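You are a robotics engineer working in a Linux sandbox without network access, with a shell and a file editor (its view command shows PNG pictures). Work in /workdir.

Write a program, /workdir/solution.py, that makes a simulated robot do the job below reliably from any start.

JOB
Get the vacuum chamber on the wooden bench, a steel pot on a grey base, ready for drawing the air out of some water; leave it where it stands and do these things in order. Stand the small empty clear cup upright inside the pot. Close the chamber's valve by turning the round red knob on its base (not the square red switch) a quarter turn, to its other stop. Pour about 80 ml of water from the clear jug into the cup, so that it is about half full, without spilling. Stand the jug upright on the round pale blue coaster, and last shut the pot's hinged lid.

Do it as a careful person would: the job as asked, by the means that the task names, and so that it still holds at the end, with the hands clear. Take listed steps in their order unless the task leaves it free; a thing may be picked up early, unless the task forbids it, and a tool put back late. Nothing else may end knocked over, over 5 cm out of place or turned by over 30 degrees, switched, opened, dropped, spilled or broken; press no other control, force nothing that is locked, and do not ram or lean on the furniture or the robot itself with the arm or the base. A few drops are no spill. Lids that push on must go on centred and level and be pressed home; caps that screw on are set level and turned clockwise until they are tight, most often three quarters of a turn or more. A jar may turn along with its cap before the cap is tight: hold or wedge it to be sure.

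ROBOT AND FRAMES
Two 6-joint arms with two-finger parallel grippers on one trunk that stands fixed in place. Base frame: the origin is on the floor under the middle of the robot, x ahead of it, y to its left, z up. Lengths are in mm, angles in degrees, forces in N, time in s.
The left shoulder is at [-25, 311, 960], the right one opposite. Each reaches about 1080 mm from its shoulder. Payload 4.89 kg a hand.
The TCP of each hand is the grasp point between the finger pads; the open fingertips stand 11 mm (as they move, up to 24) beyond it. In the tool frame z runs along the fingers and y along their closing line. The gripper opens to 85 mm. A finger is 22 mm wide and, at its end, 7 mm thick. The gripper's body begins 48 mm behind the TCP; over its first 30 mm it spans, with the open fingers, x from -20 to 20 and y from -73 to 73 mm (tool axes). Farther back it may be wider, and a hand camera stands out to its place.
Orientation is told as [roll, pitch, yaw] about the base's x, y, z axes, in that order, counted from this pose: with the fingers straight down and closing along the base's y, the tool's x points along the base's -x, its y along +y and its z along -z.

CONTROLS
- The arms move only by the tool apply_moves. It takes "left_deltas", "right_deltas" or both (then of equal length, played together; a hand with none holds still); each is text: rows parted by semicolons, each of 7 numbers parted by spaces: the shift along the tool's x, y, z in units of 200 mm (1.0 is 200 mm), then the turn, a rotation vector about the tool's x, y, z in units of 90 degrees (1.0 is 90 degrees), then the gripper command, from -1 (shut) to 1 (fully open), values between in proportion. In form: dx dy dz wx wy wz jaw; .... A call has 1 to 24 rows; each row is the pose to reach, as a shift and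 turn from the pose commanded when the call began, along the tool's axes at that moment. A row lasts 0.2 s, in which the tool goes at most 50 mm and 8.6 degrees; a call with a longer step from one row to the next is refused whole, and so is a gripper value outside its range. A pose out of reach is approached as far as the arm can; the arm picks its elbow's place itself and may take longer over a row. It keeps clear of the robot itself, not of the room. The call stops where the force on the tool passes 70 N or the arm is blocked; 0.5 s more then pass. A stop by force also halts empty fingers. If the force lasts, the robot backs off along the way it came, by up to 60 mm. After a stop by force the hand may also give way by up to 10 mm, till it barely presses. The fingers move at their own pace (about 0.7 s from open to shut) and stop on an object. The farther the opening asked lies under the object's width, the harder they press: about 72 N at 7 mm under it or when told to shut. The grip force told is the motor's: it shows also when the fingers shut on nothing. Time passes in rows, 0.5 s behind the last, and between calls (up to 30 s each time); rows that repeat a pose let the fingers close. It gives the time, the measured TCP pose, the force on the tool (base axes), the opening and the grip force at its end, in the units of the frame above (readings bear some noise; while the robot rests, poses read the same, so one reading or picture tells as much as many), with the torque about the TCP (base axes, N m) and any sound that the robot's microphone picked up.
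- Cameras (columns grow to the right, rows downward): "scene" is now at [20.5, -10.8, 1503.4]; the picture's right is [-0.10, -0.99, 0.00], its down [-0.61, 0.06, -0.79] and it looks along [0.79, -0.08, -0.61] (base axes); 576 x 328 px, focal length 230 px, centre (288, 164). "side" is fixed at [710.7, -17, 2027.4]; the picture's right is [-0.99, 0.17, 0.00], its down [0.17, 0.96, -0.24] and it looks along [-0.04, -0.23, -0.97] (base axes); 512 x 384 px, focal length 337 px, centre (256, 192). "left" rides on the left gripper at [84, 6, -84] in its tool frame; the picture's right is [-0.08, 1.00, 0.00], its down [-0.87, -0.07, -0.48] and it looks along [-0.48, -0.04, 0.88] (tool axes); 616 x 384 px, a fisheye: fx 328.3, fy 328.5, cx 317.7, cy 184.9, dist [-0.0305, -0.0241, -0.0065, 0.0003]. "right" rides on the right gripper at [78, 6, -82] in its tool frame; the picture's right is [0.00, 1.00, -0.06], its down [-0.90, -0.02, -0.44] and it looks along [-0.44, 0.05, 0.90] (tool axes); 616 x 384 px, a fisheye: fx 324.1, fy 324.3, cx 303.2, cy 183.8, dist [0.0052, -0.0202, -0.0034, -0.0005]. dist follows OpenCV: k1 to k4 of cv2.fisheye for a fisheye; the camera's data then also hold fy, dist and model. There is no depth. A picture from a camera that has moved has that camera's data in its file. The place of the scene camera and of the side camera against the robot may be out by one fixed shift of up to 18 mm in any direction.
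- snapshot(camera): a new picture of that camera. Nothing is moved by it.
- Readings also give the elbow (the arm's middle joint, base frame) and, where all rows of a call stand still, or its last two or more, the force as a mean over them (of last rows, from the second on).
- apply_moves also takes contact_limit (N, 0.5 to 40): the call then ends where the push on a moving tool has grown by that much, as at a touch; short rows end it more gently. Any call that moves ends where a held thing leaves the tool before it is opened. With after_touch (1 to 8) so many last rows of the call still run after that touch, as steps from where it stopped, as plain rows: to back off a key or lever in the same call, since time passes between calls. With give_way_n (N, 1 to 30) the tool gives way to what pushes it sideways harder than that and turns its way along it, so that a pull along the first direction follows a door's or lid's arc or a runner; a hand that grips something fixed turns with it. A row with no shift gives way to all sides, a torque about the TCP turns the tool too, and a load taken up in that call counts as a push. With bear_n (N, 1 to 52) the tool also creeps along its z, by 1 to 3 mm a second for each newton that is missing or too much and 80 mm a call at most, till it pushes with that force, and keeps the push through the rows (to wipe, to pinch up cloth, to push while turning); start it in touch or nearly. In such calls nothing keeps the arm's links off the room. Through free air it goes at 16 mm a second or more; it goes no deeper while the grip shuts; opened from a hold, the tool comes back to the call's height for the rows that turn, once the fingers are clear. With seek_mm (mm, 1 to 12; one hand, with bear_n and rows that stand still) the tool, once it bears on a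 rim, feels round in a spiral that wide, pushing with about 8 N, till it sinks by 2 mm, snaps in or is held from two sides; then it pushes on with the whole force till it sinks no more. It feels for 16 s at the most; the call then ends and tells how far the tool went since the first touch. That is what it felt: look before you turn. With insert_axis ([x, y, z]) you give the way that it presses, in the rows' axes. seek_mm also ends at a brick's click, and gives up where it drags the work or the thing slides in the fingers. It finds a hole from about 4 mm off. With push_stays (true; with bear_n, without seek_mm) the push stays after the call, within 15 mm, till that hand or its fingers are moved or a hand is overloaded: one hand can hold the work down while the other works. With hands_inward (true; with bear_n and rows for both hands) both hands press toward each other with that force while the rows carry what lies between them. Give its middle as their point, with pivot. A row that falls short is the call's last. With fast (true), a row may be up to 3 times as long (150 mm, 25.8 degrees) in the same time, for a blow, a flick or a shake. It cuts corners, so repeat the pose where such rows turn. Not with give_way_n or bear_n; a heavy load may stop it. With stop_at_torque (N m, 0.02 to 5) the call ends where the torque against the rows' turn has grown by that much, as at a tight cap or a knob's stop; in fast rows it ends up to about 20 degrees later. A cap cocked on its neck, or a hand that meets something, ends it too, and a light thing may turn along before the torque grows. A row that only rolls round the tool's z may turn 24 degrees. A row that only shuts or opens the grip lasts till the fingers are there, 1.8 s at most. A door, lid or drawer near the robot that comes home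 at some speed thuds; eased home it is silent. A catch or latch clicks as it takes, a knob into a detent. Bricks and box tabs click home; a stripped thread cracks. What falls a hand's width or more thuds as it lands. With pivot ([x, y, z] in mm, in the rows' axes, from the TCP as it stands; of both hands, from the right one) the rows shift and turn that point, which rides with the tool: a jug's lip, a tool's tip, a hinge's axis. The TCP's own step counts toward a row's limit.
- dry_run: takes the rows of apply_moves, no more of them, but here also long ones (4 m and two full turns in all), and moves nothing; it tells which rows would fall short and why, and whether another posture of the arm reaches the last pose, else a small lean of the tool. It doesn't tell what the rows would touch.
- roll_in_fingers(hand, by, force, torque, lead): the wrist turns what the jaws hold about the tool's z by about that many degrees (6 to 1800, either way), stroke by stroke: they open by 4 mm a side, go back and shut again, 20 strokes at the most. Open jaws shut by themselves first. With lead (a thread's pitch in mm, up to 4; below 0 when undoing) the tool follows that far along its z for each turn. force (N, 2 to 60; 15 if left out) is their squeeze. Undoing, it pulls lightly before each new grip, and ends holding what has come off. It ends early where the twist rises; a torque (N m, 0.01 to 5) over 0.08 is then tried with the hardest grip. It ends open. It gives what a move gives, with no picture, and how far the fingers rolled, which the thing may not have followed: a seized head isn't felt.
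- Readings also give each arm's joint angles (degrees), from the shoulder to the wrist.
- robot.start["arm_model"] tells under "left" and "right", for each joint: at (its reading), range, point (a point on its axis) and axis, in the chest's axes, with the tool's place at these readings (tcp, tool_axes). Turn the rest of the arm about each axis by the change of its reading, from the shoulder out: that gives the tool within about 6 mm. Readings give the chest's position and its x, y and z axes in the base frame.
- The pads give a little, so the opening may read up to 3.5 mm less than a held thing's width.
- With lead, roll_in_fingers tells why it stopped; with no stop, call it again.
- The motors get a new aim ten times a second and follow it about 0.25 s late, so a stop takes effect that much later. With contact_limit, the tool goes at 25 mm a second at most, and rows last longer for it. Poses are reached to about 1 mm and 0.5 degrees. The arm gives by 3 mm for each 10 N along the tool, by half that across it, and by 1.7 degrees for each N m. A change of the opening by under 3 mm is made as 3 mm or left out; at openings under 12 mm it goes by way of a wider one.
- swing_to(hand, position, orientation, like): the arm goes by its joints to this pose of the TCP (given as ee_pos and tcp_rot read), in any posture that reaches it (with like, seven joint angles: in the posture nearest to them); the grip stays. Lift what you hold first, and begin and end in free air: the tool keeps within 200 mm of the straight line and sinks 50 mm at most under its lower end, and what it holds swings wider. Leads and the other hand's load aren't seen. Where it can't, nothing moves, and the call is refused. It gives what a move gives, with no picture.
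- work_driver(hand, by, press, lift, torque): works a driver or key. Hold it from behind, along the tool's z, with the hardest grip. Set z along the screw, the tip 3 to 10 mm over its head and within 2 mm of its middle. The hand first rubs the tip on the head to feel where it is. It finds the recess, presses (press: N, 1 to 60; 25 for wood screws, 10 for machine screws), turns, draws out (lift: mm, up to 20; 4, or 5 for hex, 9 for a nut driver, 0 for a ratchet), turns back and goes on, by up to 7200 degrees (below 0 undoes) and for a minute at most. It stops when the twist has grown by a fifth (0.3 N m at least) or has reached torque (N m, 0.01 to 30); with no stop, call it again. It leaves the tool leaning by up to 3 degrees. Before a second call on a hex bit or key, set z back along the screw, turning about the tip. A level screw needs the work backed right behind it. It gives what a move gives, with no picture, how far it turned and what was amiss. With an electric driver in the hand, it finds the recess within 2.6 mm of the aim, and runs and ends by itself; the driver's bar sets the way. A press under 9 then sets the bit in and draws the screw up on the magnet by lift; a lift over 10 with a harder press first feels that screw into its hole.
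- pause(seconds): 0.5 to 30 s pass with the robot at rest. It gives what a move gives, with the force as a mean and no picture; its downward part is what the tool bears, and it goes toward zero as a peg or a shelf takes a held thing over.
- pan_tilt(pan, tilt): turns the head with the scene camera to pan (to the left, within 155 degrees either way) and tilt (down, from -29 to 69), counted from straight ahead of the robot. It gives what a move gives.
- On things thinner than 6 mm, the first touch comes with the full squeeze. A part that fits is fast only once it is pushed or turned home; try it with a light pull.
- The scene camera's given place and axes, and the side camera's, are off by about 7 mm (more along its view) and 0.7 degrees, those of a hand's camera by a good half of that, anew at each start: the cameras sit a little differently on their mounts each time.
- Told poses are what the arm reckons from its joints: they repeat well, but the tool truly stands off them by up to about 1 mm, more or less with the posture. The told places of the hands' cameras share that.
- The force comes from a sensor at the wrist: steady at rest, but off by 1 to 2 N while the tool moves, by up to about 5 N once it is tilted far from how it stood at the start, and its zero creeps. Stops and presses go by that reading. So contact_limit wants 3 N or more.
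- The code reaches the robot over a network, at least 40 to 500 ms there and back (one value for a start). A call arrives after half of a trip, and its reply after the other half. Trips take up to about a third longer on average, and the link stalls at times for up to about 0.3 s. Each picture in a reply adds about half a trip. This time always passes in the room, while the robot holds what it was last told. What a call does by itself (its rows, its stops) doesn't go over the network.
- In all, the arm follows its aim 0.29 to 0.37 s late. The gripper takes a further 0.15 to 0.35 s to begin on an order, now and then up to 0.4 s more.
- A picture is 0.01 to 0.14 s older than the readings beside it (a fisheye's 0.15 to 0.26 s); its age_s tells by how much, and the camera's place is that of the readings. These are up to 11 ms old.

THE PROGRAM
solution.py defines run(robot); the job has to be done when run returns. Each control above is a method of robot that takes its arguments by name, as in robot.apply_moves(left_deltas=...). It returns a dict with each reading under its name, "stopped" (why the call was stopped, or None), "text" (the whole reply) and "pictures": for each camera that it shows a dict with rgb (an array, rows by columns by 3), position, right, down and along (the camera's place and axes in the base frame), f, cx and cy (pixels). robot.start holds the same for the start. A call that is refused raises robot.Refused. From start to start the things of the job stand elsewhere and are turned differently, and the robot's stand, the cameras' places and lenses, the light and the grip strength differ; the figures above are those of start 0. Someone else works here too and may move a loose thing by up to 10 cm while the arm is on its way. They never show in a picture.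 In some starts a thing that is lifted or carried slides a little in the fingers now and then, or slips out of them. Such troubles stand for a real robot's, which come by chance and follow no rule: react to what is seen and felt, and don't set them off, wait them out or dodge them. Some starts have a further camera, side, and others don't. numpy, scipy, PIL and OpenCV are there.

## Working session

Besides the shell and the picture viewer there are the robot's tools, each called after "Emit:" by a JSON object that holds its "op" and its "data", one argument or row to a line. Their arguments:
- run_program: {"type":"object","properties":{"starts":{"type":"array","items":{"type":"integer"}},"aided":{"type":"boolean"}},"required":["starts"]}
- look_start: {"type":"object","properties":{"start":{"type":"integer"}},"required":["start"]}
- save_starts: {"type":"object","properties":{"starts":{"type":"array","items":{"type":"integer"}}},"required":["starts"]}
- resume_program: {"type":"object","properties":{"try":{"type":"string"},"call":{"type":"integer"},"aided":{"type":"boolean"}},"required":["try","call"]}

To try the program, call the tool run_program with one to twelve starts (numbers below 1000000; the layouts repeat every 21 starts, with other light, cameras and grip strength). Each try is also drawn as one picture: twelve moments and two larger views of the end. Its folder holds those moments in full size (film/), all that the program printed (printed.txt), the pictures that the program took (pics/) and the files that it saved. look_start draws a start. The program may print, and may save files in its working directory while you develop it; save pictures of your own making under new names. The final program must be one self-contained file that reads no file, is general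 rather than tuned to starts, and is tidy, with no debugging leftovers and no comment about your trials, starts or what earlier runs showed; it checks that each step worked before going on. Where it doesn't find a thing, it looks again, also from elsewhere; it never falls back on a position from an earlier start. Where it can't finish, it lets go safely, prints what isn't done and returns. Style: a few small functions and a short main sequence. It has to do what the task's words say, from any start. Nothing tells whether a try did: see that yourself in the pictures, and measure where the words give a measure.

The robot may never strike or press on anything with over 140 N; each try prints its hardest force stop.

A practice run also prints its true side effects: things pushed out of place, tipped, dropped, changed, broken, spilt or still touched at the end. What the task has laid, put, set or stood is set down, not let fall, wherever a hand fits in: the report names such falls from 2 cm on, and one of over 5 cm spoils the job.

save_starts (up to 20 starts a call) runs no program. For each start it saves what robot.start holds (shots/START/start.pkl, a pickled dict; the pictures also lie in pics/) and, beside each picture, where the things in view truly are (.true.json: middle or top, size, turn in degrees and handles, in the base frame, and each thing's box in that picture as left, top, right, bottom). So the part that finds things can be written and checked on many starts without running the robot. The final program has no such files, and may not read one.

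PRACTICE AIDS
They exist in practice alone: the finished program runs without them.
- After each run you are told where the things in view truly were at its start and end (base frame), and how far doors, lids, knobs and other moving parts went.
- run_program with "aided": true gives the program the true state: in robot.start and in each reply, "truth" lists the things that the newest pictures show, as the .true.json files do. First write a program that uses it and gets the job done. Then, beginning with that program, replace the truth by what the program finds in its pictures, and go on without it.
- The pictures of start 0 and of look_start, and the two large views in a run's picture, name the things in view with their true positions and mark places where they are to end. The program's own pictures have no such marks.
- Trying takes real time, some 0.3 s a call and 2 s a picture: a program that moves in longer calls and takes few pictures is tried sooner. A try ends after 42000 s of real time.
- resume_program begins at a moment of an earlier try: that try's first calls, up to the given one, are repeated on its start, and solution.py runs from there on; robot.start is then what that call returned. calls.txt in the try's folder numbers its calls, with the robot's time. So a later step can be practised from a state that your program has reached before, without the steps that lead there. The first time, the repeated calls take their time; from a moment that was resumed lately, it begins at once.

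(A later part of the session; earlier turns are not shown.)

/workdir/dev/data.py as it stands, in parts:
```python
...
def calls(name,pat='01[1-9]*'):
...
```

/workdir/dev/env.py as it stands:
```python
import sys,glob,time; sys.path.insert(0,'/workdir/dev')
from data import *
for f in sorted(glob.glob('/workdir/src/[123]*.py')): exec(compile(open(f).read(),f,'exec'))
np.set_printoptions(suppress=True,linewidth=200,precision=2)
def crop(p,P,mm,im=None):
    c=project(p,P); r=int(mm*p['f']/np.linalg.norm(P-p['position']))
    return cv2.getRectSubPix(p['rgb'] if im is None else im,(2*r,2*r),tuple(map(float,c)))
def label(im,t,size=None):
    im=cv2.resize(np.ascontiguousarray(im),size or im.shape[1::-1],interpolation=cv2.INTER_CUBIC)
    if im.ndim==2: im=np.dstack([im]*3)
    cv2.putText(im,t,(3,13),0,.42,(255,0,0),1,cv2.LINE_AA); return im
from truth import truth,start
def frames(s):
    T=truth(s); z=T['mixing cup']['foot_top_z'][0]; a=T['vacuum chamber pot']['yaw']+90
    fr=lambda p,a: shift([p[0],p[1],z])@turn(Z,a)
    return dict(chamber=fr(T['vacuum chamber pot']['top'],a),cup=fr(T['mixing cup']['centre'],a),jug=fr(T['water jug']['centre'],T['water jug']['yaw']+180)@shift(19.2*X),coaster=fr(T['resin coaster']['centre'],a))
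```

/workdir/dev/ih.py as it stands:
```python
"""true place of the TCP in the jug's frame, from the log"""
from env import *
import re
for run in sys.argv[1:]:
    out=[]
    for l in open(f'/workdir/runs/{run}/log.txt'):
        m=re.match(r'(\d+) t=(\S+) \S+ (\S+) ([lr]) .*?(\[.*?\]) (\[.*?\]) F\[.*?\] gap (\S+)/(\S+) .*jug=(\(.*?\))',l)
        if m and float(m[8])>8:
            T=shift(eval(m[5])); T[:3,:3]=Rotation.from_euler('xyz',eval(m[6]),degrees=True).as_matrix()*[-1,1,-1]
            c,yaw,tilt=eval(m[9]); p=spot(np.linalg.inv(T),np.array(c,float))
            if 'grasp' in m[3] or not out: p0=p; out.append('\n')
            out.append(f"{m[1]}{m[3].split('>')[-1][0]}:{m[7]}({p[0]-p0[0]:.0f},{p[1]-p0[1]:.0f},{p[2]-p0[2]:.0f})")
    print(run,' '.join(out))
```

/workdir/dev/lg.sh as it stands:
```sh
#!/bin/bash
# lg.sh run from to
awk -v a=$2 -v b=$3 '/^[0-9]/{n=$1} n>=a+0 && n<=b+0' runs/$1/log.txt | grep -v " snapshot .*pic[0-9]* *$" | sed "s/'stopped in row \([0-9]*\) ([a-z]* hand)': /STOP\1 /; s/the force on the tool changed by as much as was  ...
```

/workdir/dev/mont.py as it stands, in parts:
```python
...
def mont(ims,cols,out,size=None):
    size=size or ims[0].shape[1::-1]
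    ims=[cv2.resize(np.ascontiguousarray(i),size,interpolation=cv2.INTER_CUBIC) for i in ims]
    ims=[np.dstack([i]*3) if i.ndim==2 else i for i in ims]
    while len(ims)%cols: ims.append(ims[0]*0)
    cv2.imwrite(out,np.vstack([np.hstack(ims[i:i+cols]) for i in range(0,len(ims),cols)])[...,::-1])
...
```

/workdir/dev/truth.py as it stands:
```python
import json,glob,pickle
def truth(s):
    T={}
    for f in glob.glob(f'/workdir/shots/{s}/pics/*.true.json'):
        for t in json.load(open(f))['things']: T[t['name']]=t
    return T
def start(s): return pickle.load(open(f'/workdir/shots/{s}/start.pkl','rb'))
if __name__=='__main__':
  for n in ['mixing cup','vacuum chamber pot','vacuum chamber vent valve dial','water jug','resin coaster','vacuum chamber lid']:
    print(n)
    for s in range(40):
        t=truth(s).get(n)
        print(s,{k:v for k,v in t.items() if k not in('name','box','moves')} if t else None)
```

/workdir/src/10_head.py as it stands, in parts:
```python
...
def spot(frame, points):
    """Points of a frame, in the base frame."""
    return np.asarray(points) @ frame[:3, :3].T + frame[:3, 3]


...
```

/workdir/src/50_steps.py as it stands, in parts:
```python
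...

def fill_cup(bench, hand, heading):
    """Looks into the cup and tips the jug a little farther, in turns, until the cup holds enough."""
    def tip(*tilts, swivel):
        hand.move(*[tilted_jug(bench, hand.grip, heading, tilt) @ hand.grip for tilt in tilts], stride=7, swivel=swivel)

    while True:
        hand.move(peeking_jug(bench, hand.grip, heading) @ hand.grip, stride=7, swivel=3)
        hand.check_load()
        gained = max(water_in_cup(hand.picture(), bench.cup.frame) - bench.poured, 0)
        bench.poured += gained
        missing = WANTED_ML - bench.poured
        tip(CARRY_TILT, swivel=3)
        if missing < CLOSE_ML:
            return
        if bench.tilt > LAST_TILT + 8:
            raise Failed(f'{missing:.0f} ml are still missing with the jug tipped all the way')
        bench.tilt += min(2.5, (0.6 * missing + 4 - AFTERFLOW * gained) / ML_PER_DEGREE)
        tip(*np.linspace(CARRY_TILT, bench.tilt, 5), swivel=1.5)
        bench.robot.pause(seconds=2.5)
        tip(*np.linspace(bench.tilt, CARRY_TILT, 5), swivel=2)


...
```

Emit:
{"op": "run_program", "data": {
  "starts": [0,14,16,17,18,29,11,3],
  "aided": true
}}

```text
start 0: the program ran to its end; ended at 759 s after 279 calls; force stops 0; side effects: none; picture: runs/019_start0/film.png
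truly, at the start (base frame, mm): mixing cup middle [718.0, -675.0, 837.0], turned -37.0 degrees; vacuum chamber pot top [780.0, -223.0, 858.0], turned -91.0 degrees; vacuum chamber vent valve dial middle [659.0, -289.0, 827.0], turned to 90.0 degrees (shut 0.0, open 90.0); water jug middle [756.0, 139.0, 886.0], turned 168.0 degrees; resin coaster middle [682.0, -49.0, 806.0], turned -96.0 degrees; vacuum chamber lid middle [879.0, -225.0, 1050.0], turned to 95.0 degrees (shut 0.0, open 95.0)
truly, at the end (base frame, mm): mixing cup middle [779.0, -224.0, 893.0], turned -37.0 degrees; vacuum chamber pot top [780.0, -223.0, 858.0], turned -91.0 degrees; vacuum chamber vent valve dial middle [659.0, -288.0, 827.0], turned to 0.0 degrees (shut 0.0, open 90.0); water jug middle [663.0, -59.0, 894.0], turned -143.0 degrees; resin coaster middle [682.0, -49.0, 806.0], turned -96.0 degrees; vacuum chamber lid middle [778.0, -223.0, 960.0], turned to -0.0 degrees (shut 0.0, open 95.0)
truly, parts that move: vacuum chamber vent valve dial turns from 0 (shut) to 90 (open) degrees: 90 at the start, -0 to 90 on the way, 0 at the end; vacuum chamber lid turns from 0 (shut) to 95 (open) degrees: 95 at the start, -0 to 95 on the way, -0 at the end; vacuum chamber pump switch turns from 0 (shut) to 44 (open) degrees: -0 at the start, -0 to -0 on the way, -0 at the end; switch opener lever turns from 60 (shut) to 0 (open) degrees: 60 at the start, 60 to 60 on the way, 60 at the end; brass tip cleaner wool slides from 0 (shut) to 9 (open) mm: -0 at the start, -0 to -0 on the way, -0 at the end; vacuum chamber gauge needle turns from 0 (shut) to 245 (open) degrees: -0 at the start, -0 to -0 on the way, -0 at the end; test keyboard control key slides from 0 (shut) to 4 (open) mm: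 -0 at the start, -0 to -0 on the way, -0 at the end; test keyboard system key slides from 0 (shut) to 4 (open) mm: -0 at the start, -0 to -0 on the way, -0 at the end
pour_water: the jug does not stay where it is seen
All done.
camera errors [[-4.7, -3.2, 8.7], [-0.6, -1.9, 2.6]]

start 14: the program ran to its end; ended at 653 s after 233 calls; force stops 0; side effects: none; picture: runs/019_start14/film.png
truly, at the start (base frame, mm): mixing cup middle [488.0, -430.0, 831.0], turned 15.0 degrees; vacuum chamber pot top [373.0, 2.0, 851.0], turned -88.0 degrees; vacuum chamber vent valve dial middle [255.0, -70.0, 820.0], turned to 90.0 degrees (shut 0.0, open 90.0); water jug middle [385.0, 422.0, 879.0], turned 93.0 degrees; resin coaster middle [256.0, 233.0, 799.0], turned -178.0 degrees; vacuum chamber lid middle [472.0, 5.0, 1044.0], turned to 95.0 degrees (shut 0.0, open 95.0); switch opener lever middle [541.0, 388.0, 1011.0], turned to 60.0 degrees (shut 60.0, open 0.0)
truly, at the end (base frame, mm): mixing cup middle [372.0, 2.0, 887.0], turned 18.0 degrees; vacuum chamber pot top [373.0, 2.0, 851.0], turned -88.0 degrees; vacuum chamber vent valve dial middle [255.0, -69.0, 820.0], turned to 0.0 degrees (shut 0.0, open 90.0); water jug middle [254.0, 253.0, 887.0], turned 107.0 degrees; resin coaster middle [256.0, 233.0, 799.0], turned -178.0 degrees; vacuum chamber lid middle [370.0, 2.0, 954.0], turned to -0.0 degrees (shut 0.0, open 95.0); switch opener lever middle [541.0, 388.0, 1011.0], turned to 60.0 degrees (shut 60.0, open 0.0)
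truly, parts that move: vacuum chamber vent valve dial turns from 0 (shut) to 90 (open) degrees: 90 at the start, 0 to 90 on the way, 0 at the end; vacuum chamber lid turns from 0 (shut) to 95 (open) degrees: 95 at the start, -0 to 95 on the way, -0 at the end; switch opener lever turns from 60 (shut) to 0 (open) degrees: 60 at the start, 60 to 60 on the way, 60 at the end; vacuum chamber pump switch turns from 0 (shut) to 44 (open) degrees: -0 at the start, -0 to -0 on the way, -0 at the end; switch force tester probe slides from 0 (shut) to 46 (open) mm: 0 at the start, 0 to 0 on the way, 0 at the end; test keyboard control key slides from 0 (shut) to 4 (open) mm: -0 at the start, -0 to -0 on the way, -0 at the end; test keyboard system key slides from 0 (shut) to 4 (open) mm: -0 at the start, -0 to -0 on the way, -0 at the end; test keyboard shift key slides from 0 (shut) to 4 (open) mm: -0 at the start, -0 to -0 on the way, -0 at the end
All done.
camera errors [[-0.2, 1.0, 4.8], [-0.9, -3.8, 4.1]]

start 16: the program ran to its end; ended at 586 s after 186 calls; force stops 0; side effects: none; picture: runs/019_start16/film.png
truly, at the start (base frame, mm): mixing cup middle [516.0, -378.0, 835.0], turned -97.0 degrees; vacuum chamber pot top [597.0, 63.0, 856.0], turned -89.0 degrees; vacuum chamber vent valve dial middle [478.0, -8.0, 825.0], turned to 90.0 degrees (shut 0.0, open 90.0); water jug middle [496.0, 424.0, 884.0], turned 13.0 degrees; resin coaster middle [487.0, 242.0, 804.0], turned -106.0 degrees; vacuum chamber lid middle [691.0, 65.0, 1049.0], turned to 92.3 degrees (shut 0.0, open 95.0)
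truly, at the end (base frame, mm): mixing cup middle [595.0, 64.0, 891.0], turned -101.0 degrees; vacuum chamber pot top [596.0, 64.0, 856.0], turned -89.0 degrees; vacuum chamber vent valve dial middle [477.0, -6.0, 825.0], turned to 0.0 degrees (shut 0.0, open 90.0); water jug middle [507.0, 234.0, 892.0], turned -16.0 degrees; resin coaster middle [488.0, 242.0, 804.0], turned -106.0 degrees; vacuum chamber lid middle [594.0, 64.0, 958.0], turned to -0.0 degrees (shut 0.0, open 95.0)
truly, parts that move: vacuum chamber vent valve dial turns from 0 (shut) to 90 (open) degrees: 90 at the start, -0 to 90 on the way, 0 at the end; vacuum chamber lid turns from 0 (shut) to 95 (open) degrees: 92.3 at the start, -0 to 92.4 on the way, -0 at the end; vacuum chamber pump switch turns from 0 (shut) to 44 (open) degrees: -0 at the start, -0 to -0 on the way, -0 at the end; switch opener lever turns from 60 (shut) to 0 (open) degrees: 60 at the start, 60 to 60 on the way, 60 at the end; test keyboard control key slides from 0 (shut) to 4 (open) mm: -0 at the start, -0 to -0 on the way, -0 at the end; test keyboard system key slides from 0 (shut) to 4 (open) mm: -0 at the start, -0 to -0 on the way, -0 at the end; test keyboard shift key slides from 0 (shut) to 4 (open) mm: -0 at the start, -0 to -0 on the way, -0 at the end; test keyboard alt key slides from 0 (shut) to 4 (open) mm: -0 at the start, -0 to -0 on the way, -0 at the end
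All done.
camera errors [[-6.9, 0.6, 4.9], [1.1, -1.3, 0.6]]

start 17: the program ran to its end; ended at 264 s after 96 calls; force stops 0; side effects: bench jug is still touched; picture: runs/019_start17/film.png
truly, at the start (base frame, mm): mixing cup middle [296.0, -387.0, 826.0], turned -27.0 degrees; vacuum chamber pot top [384.0, 30.0, 847.0], turned -88.0 degrees; vacuum chamber vent valve dial middle [266.0, -43.0, 816.0], turned to 90.0 degrees (shut 0.0, open 90.0); water jug middle [306.0, 488.0, 875.0], turned 88.0 degrees; resin coaster middle [277.0, 240.0, 795.0], turned -153.0 degrees; vacuum chamber lid middle [483.0, 34.0, 1040.0], turned to 95.0 degrees (shut 0.0, open 95.0); switch opener lever middle [564.0, 388.0, 1007.0], turned to 60.0 degrees (shut 60.0, open 0.0); keyboard middle [869.0, 229.0, 1300.0], turned -88.0 degrees
truly, at the end (base frame, mm): mixing cup middle [387.0, 25.0, 882.0], turned 63.0 degrees; vacuum chamber pot top [383.0, 30.0, 847.0], turned -88.0 degrees; vacuum chamber vent valve dial middle [266.0, -42.0, 816.0], turned to 0.0 degrees (shut 0.0, open 90.0); water jug middle [318.0, 474.0, 875.0], turned 120.0 degrees; resin coaster middle [277.0, 240.0, 795.0], turned -153.0 degrees; vacuum chamber lid middle [483.0, 34.0, 1040.0], turned to 95.0 degrees (shut 0.0, open 95.0); switch opener lever middle [564.0, 388.0, 1007.0], turned to 60.0 degrees (shut 60.0, open 0.0); switch opener middle [572.0, 389.0, 857.0], turned -83.0 degrees; electric screwdriver middle [340.0, 736.0, 799.0], turned -8.0 degrees; rechargeable battery middle [571.0, 621.0, 802.0], turned -87.0 degrees; keyboard switch middle [521.0, 237.0, 803.0], turned -60.0 degrees; rechargeable battery middle [571.0, 657.0, 802.0],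 turned -89.0 degrees; battery tray middle [569.0, 657.0, 801.0], turned -88.0 degrees; keyboard switch middle [536.0, 205.0, 803.0], turned -65.0 degrees; rechargeable battery middle [567.0, 695.0, 802.0], turned -88.0 degrees; lubing brush middle [688.0, 547.0, 870.0], turned -88.0 degrees
truly, parts that move: vacuum chamber vent valve dial turns from 0 (shut) to 90 (open) degrees: 90 at the start, -0 to 90 on the way, 0 at the end; vacuum chamber lid turns from 0 (shut) to 95 (open) degrees: 95 at the start, 95 to 95 on the way, 95 at the end; switch opener lever turns from 60 (shut) to 0 (open) degrees: 60 at the start, 60 to 60 on the way, 60 at the end; vacuum chamber pump switch turns from 0 (shut) to 44 (open) degrees: -0 at the start, -0 to -0 on the way, -0 at the end; printed case brass insert slides from 0 (shut) to 4 (open) mm: 0 at the start, 0 to 0 on the way, 0 at the end; test keyboard control key slides from 0 (shut) to 4 (open) mm: -0 at the start, -0 to -0 on the way, -0 at the end; test keyboard system key slides from 0 (shut) to 4 (open) mm: -0 at the start, -0 to -0 on the way, -0 at the end; test keyboard shift key slides from 0 (shut) to 4 (open) mm: -0 at the start, -0 to -0 on the way, -0 at the end
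pour_water: the jug caught on something
pour_water: the jug caught on something
clear_hands: the jug caught on something
clear_hands: the jug caught on something
Not done: pour water, stand jug, shut lid
camera errors [[-1.3, -0.5, 2.4], [0.6, -0.0, -6.1]]

start 18: the program ran to its end; ended at 656 s after 208 calls; force stops 0; side effects: spilled 48 ml or g; bench jug was dropped, not set down; something was spilt; picture: runs/019_start18/film.png
truly, at the start (base frame, mm): mixing cup middle [639.0, -362.0, 842.0], turned 1.0 degrees; vacuum chamber pot top [762.0, 60.0, 862.0], turned -91.0 degrees; vacuum chamber vent valve dial middle [641.0, -6.0, 831.0], turned to 90.0 degrees (shut 0.0, open 90.0); water jug middle [687.0, 431.0, 890.0], turned -125.0 degrees; resin coaster middle [657.0, 225.0, 810.0], turned 101.0 degrees; vacuum chamber lid middle [852.0, 58.0, 1056.0], turned to 89.0 degrees (shut 0.0, open 95.0)
truly, at the end (base frame, mm): mixing cup middle [767.0, 62.0, 898.0], turned 1.0 degrees; vacuum chamber pot top [762.0, 60.0, 862.0], turned -91.0 degrees; vacuum chamber vent valve dial middle [641.0, -5.0, 831.0], turned to 0.0 degrees (shut 0.0, open 90.0); water jug middle [761.0, -137.0, 890.0], turned -30.0 degrees; resin coaster middle [655.0, 225.0, 810.0], turned 100.0 degrees; vacuum chamber lid middle [852.0, 58.0, 1056.0], turned to 89.0 degrees (shut 0.0, open 95.0)
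truly, parts that move: vacuum chamber vent valve dial turns from 0 (shut) to 90 (open) degrees: 90 at the start, -0 to 90 on the way, 0 at the end; vacuum chamber lid turns from 0 (shut) to 95 (open) degrees: 89 at the start, 89 to 89 on the way, 89 at the end; vacuum chamber pump switch turns from 0 (shut) to 44 (open) degrees: -0 at the start, -0 to -0 on the way, -0 at the end; switch opener lever turns from 60 (shut) to 0 (open) degrees: 60 at the start, 60 to 60 on the way, 60 at the end; brass tip cleaner wool slides from 0 (shut) to 9 (open) mm: -0 at the start, -0 to -0 on the way, -0 at the end; printed case brass insert slides from 0 (shut) to 4 (open) mm: 0 at the start, 0 to 0 on the way, 0 at the end; test keyboard control key slides from 0 (shut) to 4 (open) mm: -0 at the start, -0 to -0 on the way, -0 at the end; test keyboard system key slides from 0 (shut) to 4 (open) mm: -0 at the start, -0 to -0 on the way, -0 at the end
pour_water: the jug caught on something
pour_water: the jug caught on something
clear_hands: stopped in row 15 (left hand): the held thing left the tool; the commanded pose is now the measured one
Not done: pour water, stand jug, shut lid
camera errors [[1.6, -3.2, -2.7], [-3.8, 2.7, -6.1]]

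start 29: the program ran to its end; ended at 409 s after 177 calls; force stops 0; side effects: none; picture: runs/019_start29/film.png
truly, at the start (base frame, mm): mixing cup middle [455.0, -433.0, 830.0], turned 46.0 degrees; vacuum chamber pot top [427.0, 16.0, 851.0], turned -84.0 degrees; vacuum chamber vent valve dial middle [315.0, -64.0, 820.0], turned to 90.0 degrees (shut 0.0, open 90.0); water jug middle [414.0, 371.0, 879.0], turned 83.0 degrees; resin coaster middle [325.0, 206.0, 799.0], turned -116.0 degrees; vacuum chamber lid middle [526.0, 26.0, 1044.0], turned to 95.0 degrees (shut 0.0, open 95.0); switch opener lever middle [621.0, 393.0, 1011.0], turned to 60.0 degrees (shut 60.0, open 0.0)
truly, at the end (base frame, mm): mixing cup middle [427.0, 15.0, 886.0], turned 46.0 degrees; vacuum chamber pot top [427.0, 16.0, 851.0], turned -84.0 degrees; vacuum chamber vent valve dial middle [315.0, -64.0, 820.0], turned to 0.0 degrees (shut 0.0, open 90.0); water jug middle [412.0, 367.0, 879.0], turned 84.0 degrees; resin coaster middle [325.0, 206.0, 799.0], turned -116.0 degrees; vacuum chamber lid middle [526.0, 26.0, 1044.0], turned to 95.0 degrees (shut 0.0, open 95.0); switch opener lever middle [621.0, 393.0, 1011.0], turned to 60.0 degrees (shut 60.0, open 0.0)
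truly, parts that move: vacuum chamber vent valve dial turns from 0 (shut) to 90 (open) degrees: 90 at the start, -0 to 90 on the way, 0 at the end; vacuum chamber lid turns from 0 (shut) to 95 (open) degrees: 95 at the start, 95 to 95 on the way, 95 at the end; switch opener lever turns from 60 (shut) to 0 (open) degrees: 60 at the start, 60 to 60 on the way, 60 at the end; vacuum chamber pump switch turns from 0 (shut) to 44 (open) degrees: -0 at the start, -0 to -0 on the way, -0 at the end; test keyboard control key slides from 0 (shut) to 4 (open) mm: -0 at the start, -0 to -0 on the way, -0 at the end; test keyboard system key slides from 0 (shut) to 4 (open) mm: -0 at the start, -0 to -0 on the way, -0 at the end; test keyboard alt key slides from 0 (shut) to 4 (open) mm: -0 at the start, -0 to -0 on the way, -0 at the end; test keyboard shift key slides from 0 (shut) to 4 (open) mm: -0 at the start, -0 to -0 on the way, -0 at the end
pour_water: the jug does not stay where it is seen
pour_water: the jug does not stay where it is seen
Not done: pour water, stand jug, shut lid
camera errors [[-1.0, 1.0, -4.4], [-1.7, -2.6, 6.2]]

start 11: the program ran to its end; ended at 659 s after 213 calls; force stops 0; side effects: none; picture: runs/019_start11/film.png
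truly, at the start (base frame, mm): mixing cup middle [1010.0, -236.0, 840.0], turned 128.0 degrees; vacuum chamber pot top [830.0, 121.0, 860.0], turned -50.0 degrees; vacuum chamber vent valve dial middle [782.0, -8.0, 829.0], turned to 90.0 degrees (shut 0.0, open 90.0); water jug middle [491.0, 416.0, 888.0], turned 44.0 degrees; resin coaster middle [644.0, 205.0, 808.0], turned -45.0 degrees; vacuum chamber lid middle [906.0, 185.0, 1053.0], turned to 94.8 degrees (shut 0.0, open 95.0)
truly, at the end (base frame, mm): mixing cup middle [845.0, 126.0, 896.0], turned 128.0 degrees; vacuum chamber pot top [829.0, 122.0, 860.0], turned -51.0 degrees; vacuum chamber vent valve dial middle [780.0, -7.0, 829.0], turned to 0.0 degrees (shut 0.0, open 90.0); water jug middle [664.0, 204.0, 896.0], turned -14.0 degrees; resin coaster middle [644.0, 205.0, 808.0], turned -45.0 degrees; vacuum chamber lid middle [827.0, 120.0, 963.0], turned to -0.0 degrees (shut 0.0, open 95.0)
truly, parts that move: vacuum chamber vent valve dial turns from 0 (shut) to 90 (open) degrees: 90 at the start, -0 to 90 on the way, 0 at the end; vacuum chamber lid turns from 0 (shut) to 95 (open) degrees: 94.8 at the start, -0 to 95 on the way, -0 at the end; vacuum chamber pump switch turns from 0 (shut) to 44 (open) degrees: -0 at the start, -0 to -0 on the way, -0 at the end; switch opener lever turns from 60 (shut) to 0 (open) degrees: 60 at the start, 60 to 60 on the way, 60 at the end; test keyboard control key slides from 0 (shut) to 4 (open) mm: -0 at the start, -0 to -0 on the way, -0 at the end; test keyboard system key slides from 0 (shut) to 4 (open) mm: -0 at the start, -0 to -0 on the way, -0 at the end; test keyboard alt key slides from 0 (shut) to 4 (open) mm: -0 at the start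, -0 to -0 on the way, -0 at the end; test keyboard shift key slides from 0 (shut) to 4 (open) mm: -0 at the start, -0 to -0 on the way, -0 at the end
All done.
camera errors [[0.2, 2.1, 1.4], [-0.7, -1.6, 6.1]]

start 3: the program ran to its end; ended at 539 s after 195 calls; force stops 0; side effects: none; picture: runs/019_start3/film.png
truly, at the start (base frame, mm): mixing cup middle [419.0, -286.0, 827.0], turned -165.0 degrees; vacuum chamber pot top [519.0, 53.0, 848.0], turned -88.0 degrees; vacuum chamber vent valve dial middle [401.0, -19.0, 817.0], turned to 90.0 degrees (shut 0.0, open 90.0); water jug middle [452.0, 459.0, 876.0], turned -20.0 degrees; resin coaster middle [437.0, 316.0, 796.0], turned 151.0 degrees; vacuum chamber lid middle [618.0, 56.0, 1041.0], turned to 95.0 degrees (shut 0.0, open 95.0); switch opener lever middle [728.0, 405.0, 1008.0], turned to 60.0 degrees (shut 60.0, open 0.0)
truly, at the end (base frame, mm): mixing cup middle [519.0, 54.0, 883.0], turned -166.0 degrees; vacuum chamber pot top [518.0, 54.0, 848.0], turned -89.0 degrees; vacuum chamber vent valve dial middle [399.0, -16.0, 817.0], turned to 0.0 degrees (shut 0.0, open 90.0); water jug middle [421.0, 305.0, 884.0], turned -159.0 degrees; resin coaster middle [437.0, 316.0, 796.0], turned 151.0 degrees; vacuum chamber lid middle [516.0, 54.0, 950.0], turned to -0.0 degrees (shut 0.0, open 95.0)
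truly, parts that move: vacuum chamber vent valve dial turns from 0 (shut) to 90 (open) degrees: 90 at the start, -0 to 90 on the way, 0 at the end; vacuum chamber lid turns from 0 (shut) to 95 (open) degrees: 95 at the start, -0 to 95 on the way, -0 at the end; switch opener lever turns from 60 (shut) to 0 (open) degrees: 60 at the start, 60 to 60 on the way, 60 at the end; vacuum chamber pump switch turns from 0 (shut) to 44 (open) degrees: -0 at the start, -0 to -0 on the way, -0 at the end; test keyboard control key slides from 0 (shut) to 4 (open) mm: -0 at the start, -0 to -0 on the way, -0 at the end; test keyboard system key slides from 0 (shut) to 4 (open) mm: -0 at the start, -0 to -0 on the way, -0 at the end; test keyboard alt key slides from 0 (shut) to 4 (open) mm: -0 at the start, -0 to -0 on the way, -0 at the end; test keyboard shift key slides from 0 (shut) to 4 (open) mm: -0 at the start, -0 to -0 on the way, -0 at the end
All done.
camera errors [[-4.9, 0.6, 11.3], [0.9, -2.8, -1.5]]
```

```bash
cd /workdir; for s in 0 3 11 14 16 18; do echo -n "$s: "; grep water_in_cup runs/019_start$s/log.txt | awk '{printf "%s ",$2}'; echo; done; dev/lg.sh 019_start17 78 96 210 40
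```

```text
0: 0.0 0.0 0.0 0.0 0.0 0.0 0.0 20.8 57.8 65.7 69.2 87.0 
3: 0.0 0.0 0.0 0.0 0.0 0.0 0.0 49.1 64.6 76.2 
11: 0.0 0.0 0.0 0.0 0.0 0.0 0.0 0.0 52.4 72.6 76.2 
14: 0.0 0.0 0.0 0.0 0.0 0.0 0.0 11.5 45.9 104.6 
16: 0.0 0.0 0.0 0.0 0.0 0.0 0.0 0.0 62.3 63.4 112.4 
18: 0.0 0.0 0.0 0.0 0.0 0.0 20.8 59.0 59.0 60.1 64.6 79.7 
78 t=200.3 move_jug>take>travel l [300,459,1051] [0,0,-77] F[0,-0,0] gap 85.3/0.1 
 find_jug [304,468,791,-92,100] 0.0s
80 t=204.7 move_jug>take>approach l {cl6} [296,502,989] [0,0,-77] F[-0,0,0] gap 85.3/0.1 
 find_jug [304,469,792,-92,98] 0.0s
82 t=207.8 move_jug>take>approach l {cl6} [297,499,942] [0,0,-77] F[-0,-0,0] gap 85.3/0.2 
83 t=210.1 move_jug>take>approach l {cl6} [303,469,942] [0,-0,-77] F[-0,0,0] gap 85.3/0.1 
84 t=211.8 move_jug>take>grasp>set_gap l [303,469,942] [0,-0,-77] F[1,-0,1] gap 79.2/67.5 jug=([305,488,875],88,0)
85 t=216.2 move_jug>carry l {cl18} [328,461,965] [-0,0,-43] F[-0,0,-7] gap 79.2/67.6 jug=([319,476,898],122,0)
86 t=220.6 move_jug>carry l {cl18} [361,450,966] [0,-0,3] F[-0,0,-8] gap 79.2/68.1 jug=([345,454,899],170,0)
87 t=224.8 move_jug>carry l {cl18} [388,442,968] [0,-0,42] F[0,-0,-5] gap 79.2/68.0 {STOP17 'touch} jug=([377,436,875],-149,0)
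88 t=229.1 clear_hands>put_back>carry l {cl18} [359,450,969] [0,-0,0] F[0,-2,3] gap 79.2/67.6 jug=([347,454,875],169,0)
89 t=233.1 clear_hands>put_back>carry l {cl18} [330,461,968] [0,-0,-41] F[3,-0,6] gap 79.2/68.0 jug=([323,472,875],128,0)
90 t=237.1 clear_hands>put_back>carry l {cl18} [303,469,968] [0,-0,-77] F[0,-0,-3] gap 79.2/67.7 {STOP16 'touch} jug=([305,483,875],92,0)
91 t=241.7 clear_hands>put_back>carry l {cl18} [337,458,969] [-0,0,-30] F[-2,-0,2] gap 79.2/67.5 jug=([328,468,875],139,1)
92 t=246.4 clear_hands>put_back>carry l {cl18} [372,446,968] [0,-0,19] F[-2,-1,8] gap 79.2/68.3 jug=([360,446,875],-171,0)
93 t=250.3 clear_hands>put_back>carry l {cl18} [380,444,968] [0,-0,29] F[0,-0,-4] gap 79.2/67.7 {STOP16 'touch} jug=([368,441,875],-161,0)
94 t=255.1 clear_hands>put_back>carry l {cl18} [347,455,968] [0,-0,-16] F[0,-0,0] gap 79.2/68.1 jug=([337,462,875],152,0)
95 t=259.9 clear_hands>put_back>carry l {cl18} [310,468,968] [0,-0,-68] F[2,-1,5] gap 79.2/67.9 jug=([310,482,875],100,0)
96 t=264.0 clear_hands>put_back>carry l {cl18} [323,462,969] [0,-0,-49] F[0,-0,-5] gap 79.2/67.8 {STOP17 'touch} jug=([318,474,875],120,0)
```

```bash
cd /workdir && grep -n "grasp\|carry\|set_down" runs/019_start18/log.txt | awk '{print $1}' | cut -d: -f2 | tr '\n' ' '; cd dev; python3 ih.py 019_start18 019_start11 019_start16 019_start14 019_start0 019_start3
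```

```text
35 36 37 38 39 40 41 42 43 86 87 88 89 90 91 92 93 94 164 165 166 167 168 169 170 171 172 173 174 175 176 177 178 179 180 181 182 183 184 185 186 187 188 189 190 191 192 193 194 195 196 197 198 199 200 201 202 203 204 019_start18 
 86s:84.1(0,0,0) 87c:80.8(14,-0,5) 88c:80.8(14,-0,5) 89c:80.5(15,-0,7) 90c:80.5(15,-0,6) 91c:80.5(15,-1,6) 92c:80.5(15,0,7) 93c:80.5(16,0,6) 94c:80.5(15,-1,6) 95f:80.5(15,-1,6) 97t:80.5(15,-0,6) 98t:80.5(16,-0,6) 100t:80.5(15,-1,6) 101f:80.5(15,-0,6) 103t:80.5(14,-0,6) 104t:80.5(15,-0,6) 106t:80.5(15,-1,6) 107f:80.5(15,-0,7) 109t:80.5(15,-0,7) 110t:80.5(15,-1,6) 112t:80.5(15,0,7) 113f:80.5(15,-1,6) 115t:80.5(14,-0,6) 116t:80.5(15,-0,7) 118t:80.5(15,0,6) 119f:79.9(15,0,13) 121t:79.9(15,0,12) 122t:79.9(15,0,12) 124t:79.9(15,1,12) 125f:79.9(15,-0,12) 127t:79.9(15,1,12) 128t:79.9(15,-0,13) 130t:79.9(15,0,12) 131f:79.9(15,0,12) 133t:79.9(15,0,12) 134t:79.9(15,-0,13) 136t:79.9(15,1,12) 137f:77.9(9,2,27) 139t:77.9(10,3,28) 140t:77.9(9,3,28) 142t:77.9(10,3,28) 143f:77.9(9,2,28) 145t:77.9(10,3,28) 146t:77.9(10,2,28) 148t:77.9(10,3,28) 149f:77.9(9,2,28) 151t:77.9(9,2,28) 152t:77.9(10,3,28) 154t:77.9(10,3,27) 155f:77.9(9,3,28) 157t:77.9(9,3,28) 158t:77.9(10,3,28) 160t:77.9(10,3,29) 161f:77.9(10,2,28) 163t:77.9(9,2,28) 164c:77.9(10,3,28) 165c:77.9(10,2,28) 166c:77.9(10,3,28) 167c:76.9(10,2,30) 168c:76.9(10,3,30) 169c:76.9(10,3,30) 170c:76.9(10,3,30) 171c:76.9(10,3,30) 172c:76.9(10,3,30) 173c:76.9(10,3,30) 174c:76.9(10,3,30) 175c:76.9(10,3,29) 176c:76.9(10,3,30) 177c:76.0(10,4,32) 178c:76.0(9,3,32) 179c:76.0(10,4,32) 180c:76.0(9,4,32) 181c:76.0(10,4,32) 182c:76.0(10,3,32) 183c:76.0(10,3,32) 184c:75.6(10,4,31) 185c:75.6(10,3,31) 186c:75.6(10,4,31) 187c:75.6(10,3,31) 188c:75.6(10,4,32) 189c:75.6(10,3,31) 190c:75.6(11,4,32) 191c:75.6(10,3,31) 192c:74.9(10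,5,34) 193c:74.9(11,4,34) 194c:74.9(10,4,34) 195c:74.3(11,6,35) 196c:74.3(11,5,35) 197c:74.3(10,6,35) 198c:74.3(10,5,35) 199c:74.3(10,5,35) 200c:74.3(10,5,35) 201c:73.6(15,4,31) 202c:73.6(16,4,30) 203c:73.6(16,4,31)
019_start11 
 97s:79.2(0,0,0) 98c:79.2(0,0,1) 99c:79.2(1,-0,0) 100s:79.2(-0,0,0) 101s:79.2(1,0,0) 118c:84.0(41,-12,-50) 119c:84.0(40,-13,-50) 120c:82.9(46,-13,-49) 121c:82.9(45,-14,-49) 122c:82.9(45,-13,-49) 123c:82.9(45,-13,-49) 124c:82.9(45,-13,-49) 125c:82.9(45,-14,-49) 126f:82.9(46,-13,-49) 128t:82.9(45,-13,-49) 129t:82.9(45,-14,-49) 131t:82.9(46,-13,-49) 132f:82.9(46,-13,-49) 134t:82.9(45,-13,-49) 135t:82.9(45,-13,-48) 137t:82.9(45,-13,-48) 138f:82.9(45,-13,-49) 140t:82.9(45,-14,-48) 141t:82.9(45,-13,-48) 143t:82.9(45,-13,-48) 144f:82.9(45,-13,-48) 146t:82.9(45,-13,-48) 147t:82.9(45,-13,-48) 149t:82.9(45,-13,-48) 150f:82.9(45,-13,-48) 152t:82.1(48,-12,-46) 153t:82.1(48,-12,-46) 155t:82.1(48,-13,-47) 156f:81.8(49,-12,-43) 158t:81.8(49,-12,-43) 159t:81.8(49,-13,-43) 161t:81.8(49,-12,-43) 162f:81.8(49,-12,-44) 164t:81.8(49,-12,-43) 165t:81.0(50,-12,-43) 167t:81.0(51,-13,-43) 168f:81.0(50,-12,-42) 170t:81.0(51,-12,-42) 171t:81.0(50,-13,-42) 173t:81.0(50,-13,-42) 174f:81.0(50,-12,-42) 176t:81.0(51,-12,-42) 177t:81.0(51,-13,-43) 179t:81.0(50,-12,-42) 180f:81.0(50,-12,-42) 182t:81.0(50,-12,-42) 183t:81.0(50,-13,-42) 185t:81.0(51,-12,-42) 186f:81.0(51,-13,-42) 188t:81.0(51,-13,-42) 189c:81.0(51,-13,-42) 190c:81.0(51,-12,-42) 191c:81.0(52,-12,-42) 192c:81.0(52,-12,-43) 193c:81.0(51,-12,-42) 194c:81.0(52,-13,-42) 195c:81.0(51,-12,-42) 196s:81.0(53,-13,-44)
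019_start16 
 94s:83.5(0,0,0) 95c:83.5(-1,0,-0) 96c:83.5(-0,-0,0) 97c:83.5(-0,-0,0) 98c:83.5(-0,-0,0) 99c:83.5(-0,-0,0) 100c:83.5(0,-0,-0) 101f:82.4(7,-0,2) 103t:82.4(6,-1,2) 104t:82.4(6,-0,2) 106t:82.4(6,-0,2) 107f:82.4(7,-1,1) 109t:82.4(7,-0,2) 110t:82.4(7,-1,2) 112t:82.4(6,-1,2) 113f:82.1(6,-0,2) 115t:82.4(6,-0,2) 116t:82.1(7,-1,2) 118t:82.1(7,-1,3) 119f:82.1(6,-1,2) 121t:82.1(7,-1,2) 122t:82.1(7,-1,2) 124t:82.1(7,-1,2) 125f:82.1(6,-1,3) 127t:82.1(6,-1,3) 128t:82.1(6,-0,2) 130t:82.1(6,-0,3) 131f:82.1(7,-1,2) 133t:82.1(6,-1,2) 134t:82.1(7,-1,3) 136t:82.1(7,-0,2) 137f:82.1(6,-0,3) 139t:82.1(7,-1,2) 140t:82.1(7,-0,2) 142t:82.1(7,-1,2) 143f:82.1(6,-1,2) 145t:82.1(7,-0,2) 146t:82.1(7,-0,2) 148t:82.1(6,-0,2) 149f:82.1(6,-1,2) 151t:82.1(6,-1,2) 152t:82.1(6,-1,2) 154t:80.9(12,0,4) 155f:80.9(13,-0,5) 157t:80.9(12,-1,5) 158t:80.3(13,1,5) 160t:80.3(13,1,5) 161f:80.3(13,1,5) 163t:80.3(13,0,5) 164c:80.3(13,1,5) 165c:80.3(14,0,5) 166c:80.3(13,1,5) 167c:80.3(13,0,5) 168c:80.3(13,0,5) 169c:80.3(14,0,5) 170s:80.3(13,0,5)
019_start14 
 102s:79.1(0,0,0) 103c:79.1(-0,0,0) 104c:79.1(1,1,1) 105c:79.1(0,1,1) 106s:79.1(1,1,-0) 
 120s:84.0(0,0,0) 121c:84.0(-1,0,-0) 122c:84.0(-1,-0,-0) 123c:83.3(3,1,1) 124c:83.3(3,1,1) 125c:83.3(4,0,1) 126c:83.3(4,1,1) 127c:83.3(3,2,0) 128f:82.3(4,0,5) 130t:82.3(4,2,5) 131t:82.3(4,1,5) 133t:82.3(5,1,4) 134f:82.1(8,1,7) 136t:82.1(7,2,7) 137t:82.1(7,1,6) 139t:82.1(7,2,7) 140f:82.1(7,2,7) 142t:82.1(7,2,7) 143t:82.1(6,1,7) 145t:82.1(7,2,7) 146f:82.1(7,2,7) 148t:82.1(7,2,6) 149t:82.1(7,2,7) 151t:82.1(7,2,7) 152f:82.1(7,2,7) 154t:82.1(8,2,7) 155t:82.1(7,2,7) 157t:82.1(7,2,7) 158f:82.1(8,2,7) 160t:82.1(7,2,7) 161t:82.1(7,2,7) 163t:82.1(7,2,7) 164f:82.1(7,2,7) 166t:82.1(8,2,7) 167t:82.1(7,1,7) 169t:82.1(7,2,7) 170f:82.1(7,1,7) 172t:82.1(7,1,7) 173t:82.1(7,2,7) 175t:82.1(7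,1,7) 176f:82.1(8,2,7) 178t:80.7(10,1,11) 179t:80.7(10,0,10) 181t:80.7(11,1,11) 182f:80.7(11,1,11) 184t:80.7(10,1,11) 185c:80.5(12,0,11) 186c:80.5(12,0,10) 187c:80.5(12,-0,11) 188c:80.5(13,-0,11) 189c:80.5(13,0,10) 190c:80.5(12,0,11) 191c:80.5(12,0,11) 192s:80.5(12,-1,11) 
 214s:78.9(0,0,0) 215c:79.1(1,-1,20) 216c:79.1(0,-1,20) 217c:79.1(1,-1,20) 218s:78.9(1,-3,13)
019_start0 
 143c:79.1(0,0,0) 144s:79.1(-1,1,-0) 
 159s:83.5(0,0,0) 160c:82.3(6,-1,2) 161c:82.3(6,-0,2) 162c:82.3(6,-1,2) 163c:82.3(6,-0,2) 164c:82.3(6,-0,2) 165c:82.3(6,-1,2) 166c:82.3(6,-0,2) 167f:82.3(6,-1,2) 169t:82.1(7,-0,4) 170t:82.1(7,-0,4) 172t:82.1(7,-0,4) 173f:81.7(8,-0,6) 175t:80.7(11,-1,7) 176t:80.7(11,-2,7) 178t:80.7(11,-0,7) 179f:80.7(11,-1,6) 181t:80.7(11,-1,7) 182t:80.7(11,-1,7) 184t:80.7(12,-1,7) 185f:80.5(12,-1,13) 187t:80.5(12,-1,13) 188t:80.5(12,-1,13) 190t:80.5(12,-1,13) 191f:80.5(12,-1,13) 193t:78.9(13,-1,17) 194t:78.9(12,-0,17) 196t:78.9(13,-0,17) 197f:77.5(12,-0,21) 199t:77.5(12,0,22) 200t:77.5(12,-0,22) 202t:76.4(11,-0,25) 203f:76.4(11,-0,25) 205t:75.9(10,1,25) 206t:75.9(10,-0,25) 208t:75.9(10,0,26) 209f:75.9(10,0,25) 211t:75.9(10,1,26) 212t:75.9(11,0,26) 214t:75.9(10,-0,25) 215f:75.9(10,0,25) 217t:75.9(10,0,25) 218t:75.9(10,-0,25) 220t:75.9(11,1,25) 221f:75.9(11,-0,25) 223t:75.9(11,1,25) 224t:75.9(10,1,26) 226t:75.9(10,0,26) 227f:75.9(11,0,25) 229t:75.9(10,1,26) 230t:75.9(11,1,26) 232t:75.9(10,0,26) 233f:75.9(10,0,26) 235t:75.9(10,0,26) 236c:75.9(11,1,25) 237c:75.9(10,-0,25) 238c:75.9(10,0,25) 239c:75.9(10,0,26) 240c:75.9(10,1,26) 241c:75.9(10,1,26) 242c:75.7(11,1,27) 263c:80.0(-39,4,52) 264s:80.0(-38,4,51)
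019_start3 
 86s:80.0(0,0,0) 87c:80.0(0,-1,-0) 88c:80.0(1,-1,0) 89c:80.0(0,-1,0) 90s:80.0(0,-1,0) 
 105s:83.9(0,0,0) 106c:83.9(-0,0,0) 107c:83.9(0,-0,-0) 108c:83.9(-0,0,-0) 109c:83.9(-0,0,-0) 110c:83.9(-1,-0,-0) 111c:83.9(-0,-1,0) 112c:83.9(-0,0,0) 113c:83.9(-1,-0,0) 114f:83.9(-0,-0,0) 116t:83.9(0,-0,0) 117t:83.9(-1,-0,0) 119t:83.9(-1,0,0) 120f:83.9(-0,-0,-0) 122t:83.9(0,0,0) 123t:83.9(-0,-0,0) 125t:83.9(-1,-0,0) 126f:83.9(-0,-0,-0) 128t:83.9(0,0,-0) 129t:83.9(-0,-0,0) 131t:83.9(0,-0,-0) 132f:83.9(-0,0,0) 134t:83.9(-0,-0,-0) 135t:83.9(0,0,0) 137t:83.9(0,1,0) 138f:83.9(-0,1,0) 140t:83.9(-1,-0,0) 141t:83.9(-0,-0,0) 143t:83.9(-0,-0,0) 144f:83.9(-0,0,1) 146t:83.9(-1,0,0) 147t:83.9(-1,0,1) 149t:83.9(-0,-0,-0) 150f:83.9(-0,0,0) 152t:83.9(-1,0,0) 153t:83.9(-1,0,0) 155t:83.9(-0,0,1) 156f:83.9(-0,-0,0) 158t:83.9(-0,0,1) 159t:83.9(-0,-0,-0) 161t:83.9(0,-0,1) 162f:83.9(-0,-0,1) 164t:83.9(-0,-0,1) 165t:83.9(-1,-0,0) 167t:83.9(0,-0,1) 168f:83.9(-0,-0,1) 170t:83.9(-0,-0,0) 171c:83.9(-1,-0,1) 172c:83.9(0,0,0) 173c:83.9(-0,-0,0) 174c:83.9(-0,0,1) 175c:83.9(0,0,0) 176c:83.9(-0,-0,1) 177c:83.9(-0,-1,1) 178s:83.9(-0,0,1)
```

```bash
cd /workdir && dev/lg.sh 019_start16 139 163 150 40 | sed 's/fill_cup//; s/F\[[^]]*\]//'; echo; dev/lg.sh 019_start14 160 185 150 40| sed 's/fill_cup//; s/F\[[^]]*\]//'; python3 - <<'EOF'
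import pickle
P=pickle.load(open('/workdir/runs/019_start16/pics.pkl','rb'))
print(P[-8]['truth']['water jug'], P[-8]['truth']['mixing cup'])
EOF
```

```text
139 t=417.5 >tip l [616,145,1041] [69,-41,-69]  gap 82.1/70.8 jug=([631,182,1029],66,43)
140 t=421.9 >tip l [616,142,1030] [81,-21,-75]  gap 82.1/70.8 jug=([631,181,1034],55,66)
141 t=425.3  pause {'seconds': 2.5} [-0.84,-3.86,-8.53] [0.37,-1.35,-0.05] 
142 t=428.8 >tip l [616,145,1041] [71,-41,-70]  gap 82.1/71.5 jug=([631,182,1029],66,43)
143 t=432.8  l [574,161,1104] [31,-28,-23]  gap 82.1/70.9 jug=([565,194,1083],74,43)
144 t=432.8 >picture snapshot 'left'} pic32 jug=([565,194,1083],74,44)
 water_in_cup 0.0 0.0s
145 t=437.7 >tip l [616,144,1041] [69,-41,-69]  gap 82.1/70.7 jug=([631,181,1029],66,42)
146 t=442.5 >tip l [615,141,1029] [83,-18,-76]  gap 82.1/70.8 jug=([630,180,1035],53,68)
147 t=445.9  pause {'seconds': 2.5} [-0.51,-3.74,-8.01] [0,-1.26,-0.05] 
148 t=449.7 >tip l [616,145,1041] [71,-41,-70]  gap 82.1/70.5 jug=([631,182,1030],66,43)
149 t=453.6  l [575,159,1105] [31,-28,-22]  gap 82.1/70.5 jug=([565,193,1084],75,44)
 water_in_cup 62.3 0.0s
151 t=458.7 >tip l [616,145,1040] [69,-41,-69]  gap 82.1/70.1 jug=([631,181,1028],65,43)
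152 t=463.3 >tip l [616,142,1030] [82,-19,-76]  gap 82.1/70.8 jug=([631,180,1035],53,68)
153 t=466.7  pause {'seconds': 2.5} [-0.28,-3.81,-7.92] [0.57,-1.22,0] jug=([631,181,1035],53,68)
154 t=470.5 >tip l [616,145,1041] [71,-41,-70]  gap 80.9/71.1 jug=([631,187,1026],66,45)
155 t=474.5  l [575,160,1104] [31,-29,-23]  gap 80.9/70.4 jug=([562,197,1078],75,45)
156 t=474.5 >picture snapshot 'left'} pic34 jug=([562,197,1079],74,45)
 water_in_cup 63.4 0.0s
157 t=479.6 >tip l [615,145,1040] [70,-41,-69]  gap 80.9/71.2 jug=([631,186,1024],66,44)
158 t=484.3 >tip l [615,141,1029] [82,-18,-76]  gap 80.3/70.3 jug=([632,186,1034],50,71)
159 t=487.8  pause {'seconds': 2.5} [-0.31,-3.74,-7] [0.55,-1.23,0.03] 
160 t=491.7 >tip l [616,145,1042] [71,-41,-70]  gap 80.3/71.0 jug=([632,188,1026],66,46) lid=92.4
161 t=495.8  l [575,160,1104] [31,-28,-23]  gap 80.3/70.9 jug=([562,198,1078],73,47)
 water_in_cup 112.4 0.0s
163 t=500.8 >tip l [616,145,1040] [70,-41,-69]  gap 80.3/70.8 jug=([632,188,1024],66,46)

160 t=425.8 >tip l [299,-39,1036] [-69,-41,-6]  gap 82.1/32.8 jug=([268,-65,1022],-140,42)
161 t=429.6 >tip l [299,-39,1026] [-81,-23,-0]  gap 82.1/33.1 jug=([266,-66,1027],-132,62)
162 t=432.8  pause {'seconds': 2.5} [-1.42,-1.02,-6.66] [0.18,0.27,0.14] 
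163 t=435.8 >tip l [298,-39,1037] [-71,-41,-6]  gap 82.1/32.8 jug=([267,-65,1023],-141,42)
164 t=439.7  l [264,-7,1106] [-31,-28,-52]  gap 82.1/32.5 jug=([230,-7,1081],-149,36)
 water_in_cup 0.0 0.0s
166 t=443.6 >tip l [298,-39,1037] [-70,-41,-6]  gap 82.1/33.0 jug=([267,-65,1022],-141,42)
167 t=447.6 >tip l [300,-39,1025] [-82,-20,0]  gap 82.1/32.7 jug=([267,-66,1028],-130,65)
168 t=450.8  pause {'seconds': 2.5} [-1.16,-1.51,-6.79] [-0.11,-0.14,-0.05] 
169 t=454.1 >tip l [299,-40,1037] [-71,-41,-6]  gap 82.1/32.9 jug=([268,-66,1024],-141,43)
170 t=457.8  l [265,-6,1106] [-31,-28,-52]  gap 82.1/32.8 jug=([230,-6,1081],-150,36)
171 t=457.8 >picture snapshot 'left'} pic40 jug=([230,-6,1081],-149,36)
 water_in_cup 11.5 0.0s
172 t=462.0 >tip l [297,-40,1037] [-70,-41,-6]  gap 82.1/32.8 jug=([266,-66,1023],-140,42)
173 t=466.5 >tip l [303,-39,1024] [-83,-18,-0]  gap 82.1/32.7 jug=([270,-65,1028],-128,67)
174 t=469.7  pause {'seconds': 2.5} [-1.18,-1.18,-6.42] [0.61,-0.15,0.02] jug=([269,-65,1028],-127,67)
175 t=473.1 >tip l [298,-40,1037] [-71,-41,-5]  gap 82.1/32.9 jug=([266,-66,1024],-141,43)
176 t=476.7  l [265,-6,1106] [-32,-29,-52]  gap 82.1/32.6 jug=([230,-6,1081],-150,36)
177 t=476.7 >picture snapshot 'left'} pic41 jug=([230,-7,1081],-150,36)
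 water_in_cup 45.9 0.0s
178 t=480.7 >tip l [298,-39,1036] [-69,-41,-7]  gap 80.7/32.7 jug=([264,-68,1019],-140,44)
179 t=485.3 >tip l [303,-39,1025] [-83,-17,0]  gap 80.7/32.9 jug=([267,-69,1030],-123,71)
180 t=488.5  pause {'seconds': 2.5} [-1.23,-1,-5.58] [-0.09,-0.34,-0] jug=([266,-69,1030],-123,71)
181 t=492.2 >tip l [298,-39,1038] [-71,-41,-6]  gap 80.7/32.8 jug=([264,-69,1021],-141,45)
182 t=495.9  l [264,-7,1106] [-31,-28,-52]  gap 80.7/32.4 jug=([226,-7,1077],-148,41)
 water_in_cup 104.6 0.0s
184 t=500.3 >tip l [299,-39,1037] [-70,-41,-6]  gap 80.7/32.7 jug=([265,-69,1020],-140,45)
185 t=505.1 carry l {cl18} [319,10,1077] [-71,-41,-4]  gap 80.5/33.0 jug=([284,-20,1060],-140,46)
{'name': 'water jug', 'centre': [565.0, 194.0, 1083.0], 'size': [140.0, 95.0, 168.0], 'yaw': 74.0, 'tilt': 44, 'foot_top_z': [971.0, 1196.0], 'handles': [[595.0, 243.0, 1120.0]]} {'name': 'mixing cup', 'centre': [595.0, 64.0, 891.0], 'size': [66.0, 64.0, 70.0], 'yaw': -101.0, 'tilt': 0, 'foot_top_z': [856.0, 926.0]}
```

```bash
cd /workdir && sed -n '/^def tilted_jug/,/^def stand_jug/p' src_watcher_v2/50_steps.py | grep -n -i -A22 "def fill_cup\|def watch" | head -90; cd dev; cat > g2.py <<'EOF'
from env import *
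ims=[]
for run in ('019_start14','019_start16','019_start0','019_start18'):
    C=list(calls('water_in_cup',run))[-5:]
    for p,a,r in C: ims.append(label(crop(p,spot(a[0],45*Z),80),f"{p['id']} {r:.0f}",(280,280)))
mont(ims,5,'/workdir/pics/w.png')
EOF
python3 g2.py
```

```text
99:def fill_cup(bench, hand, heading, watcher):
100-    """Tips the jug a little farther each time, and reads the level in the cup once the water is calm again."""
101-    while (missing := WANTED_ML - water_in_cup(watcher.picture(), bench.cup.frame)) > 6:
102-        hand.check_load()
103-        bench.tilt += min(3, missing / ML_PER_DEGREE)
104-        if bench.tilt > LAST_TILT + 10:
105-            raise Failed(f'{missing:.0f} ml are still missing with the jug tipped all the way')
106-        for tilt, seconds in [(bench.tilt, 2.5), (bench.tilt - 6, 1.5)]:
107-            hand.move(tilted_jug(bench, heading, tilt) @ hand.grip, swivel=1.5)
108-            bench.robot.pause(seconds=seconds)
109-    bench.filled = True
110-
111-
112-def pour_water(bench):
113-    """Fills the cup half, and brings the jug to the coaster in the same grip."""
114-    if bench.filled:
115-        return
116-    jug = bench.jug
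117-    for thing in (bench.coaster, jug):
118-        bench.locate(thing)
119-    views = pourings(bench)
120-    if not any(pour_plans(bench, views, jug.frame)):
121-        move_jug(bench, lambda: turning_plans(bench, views))
```

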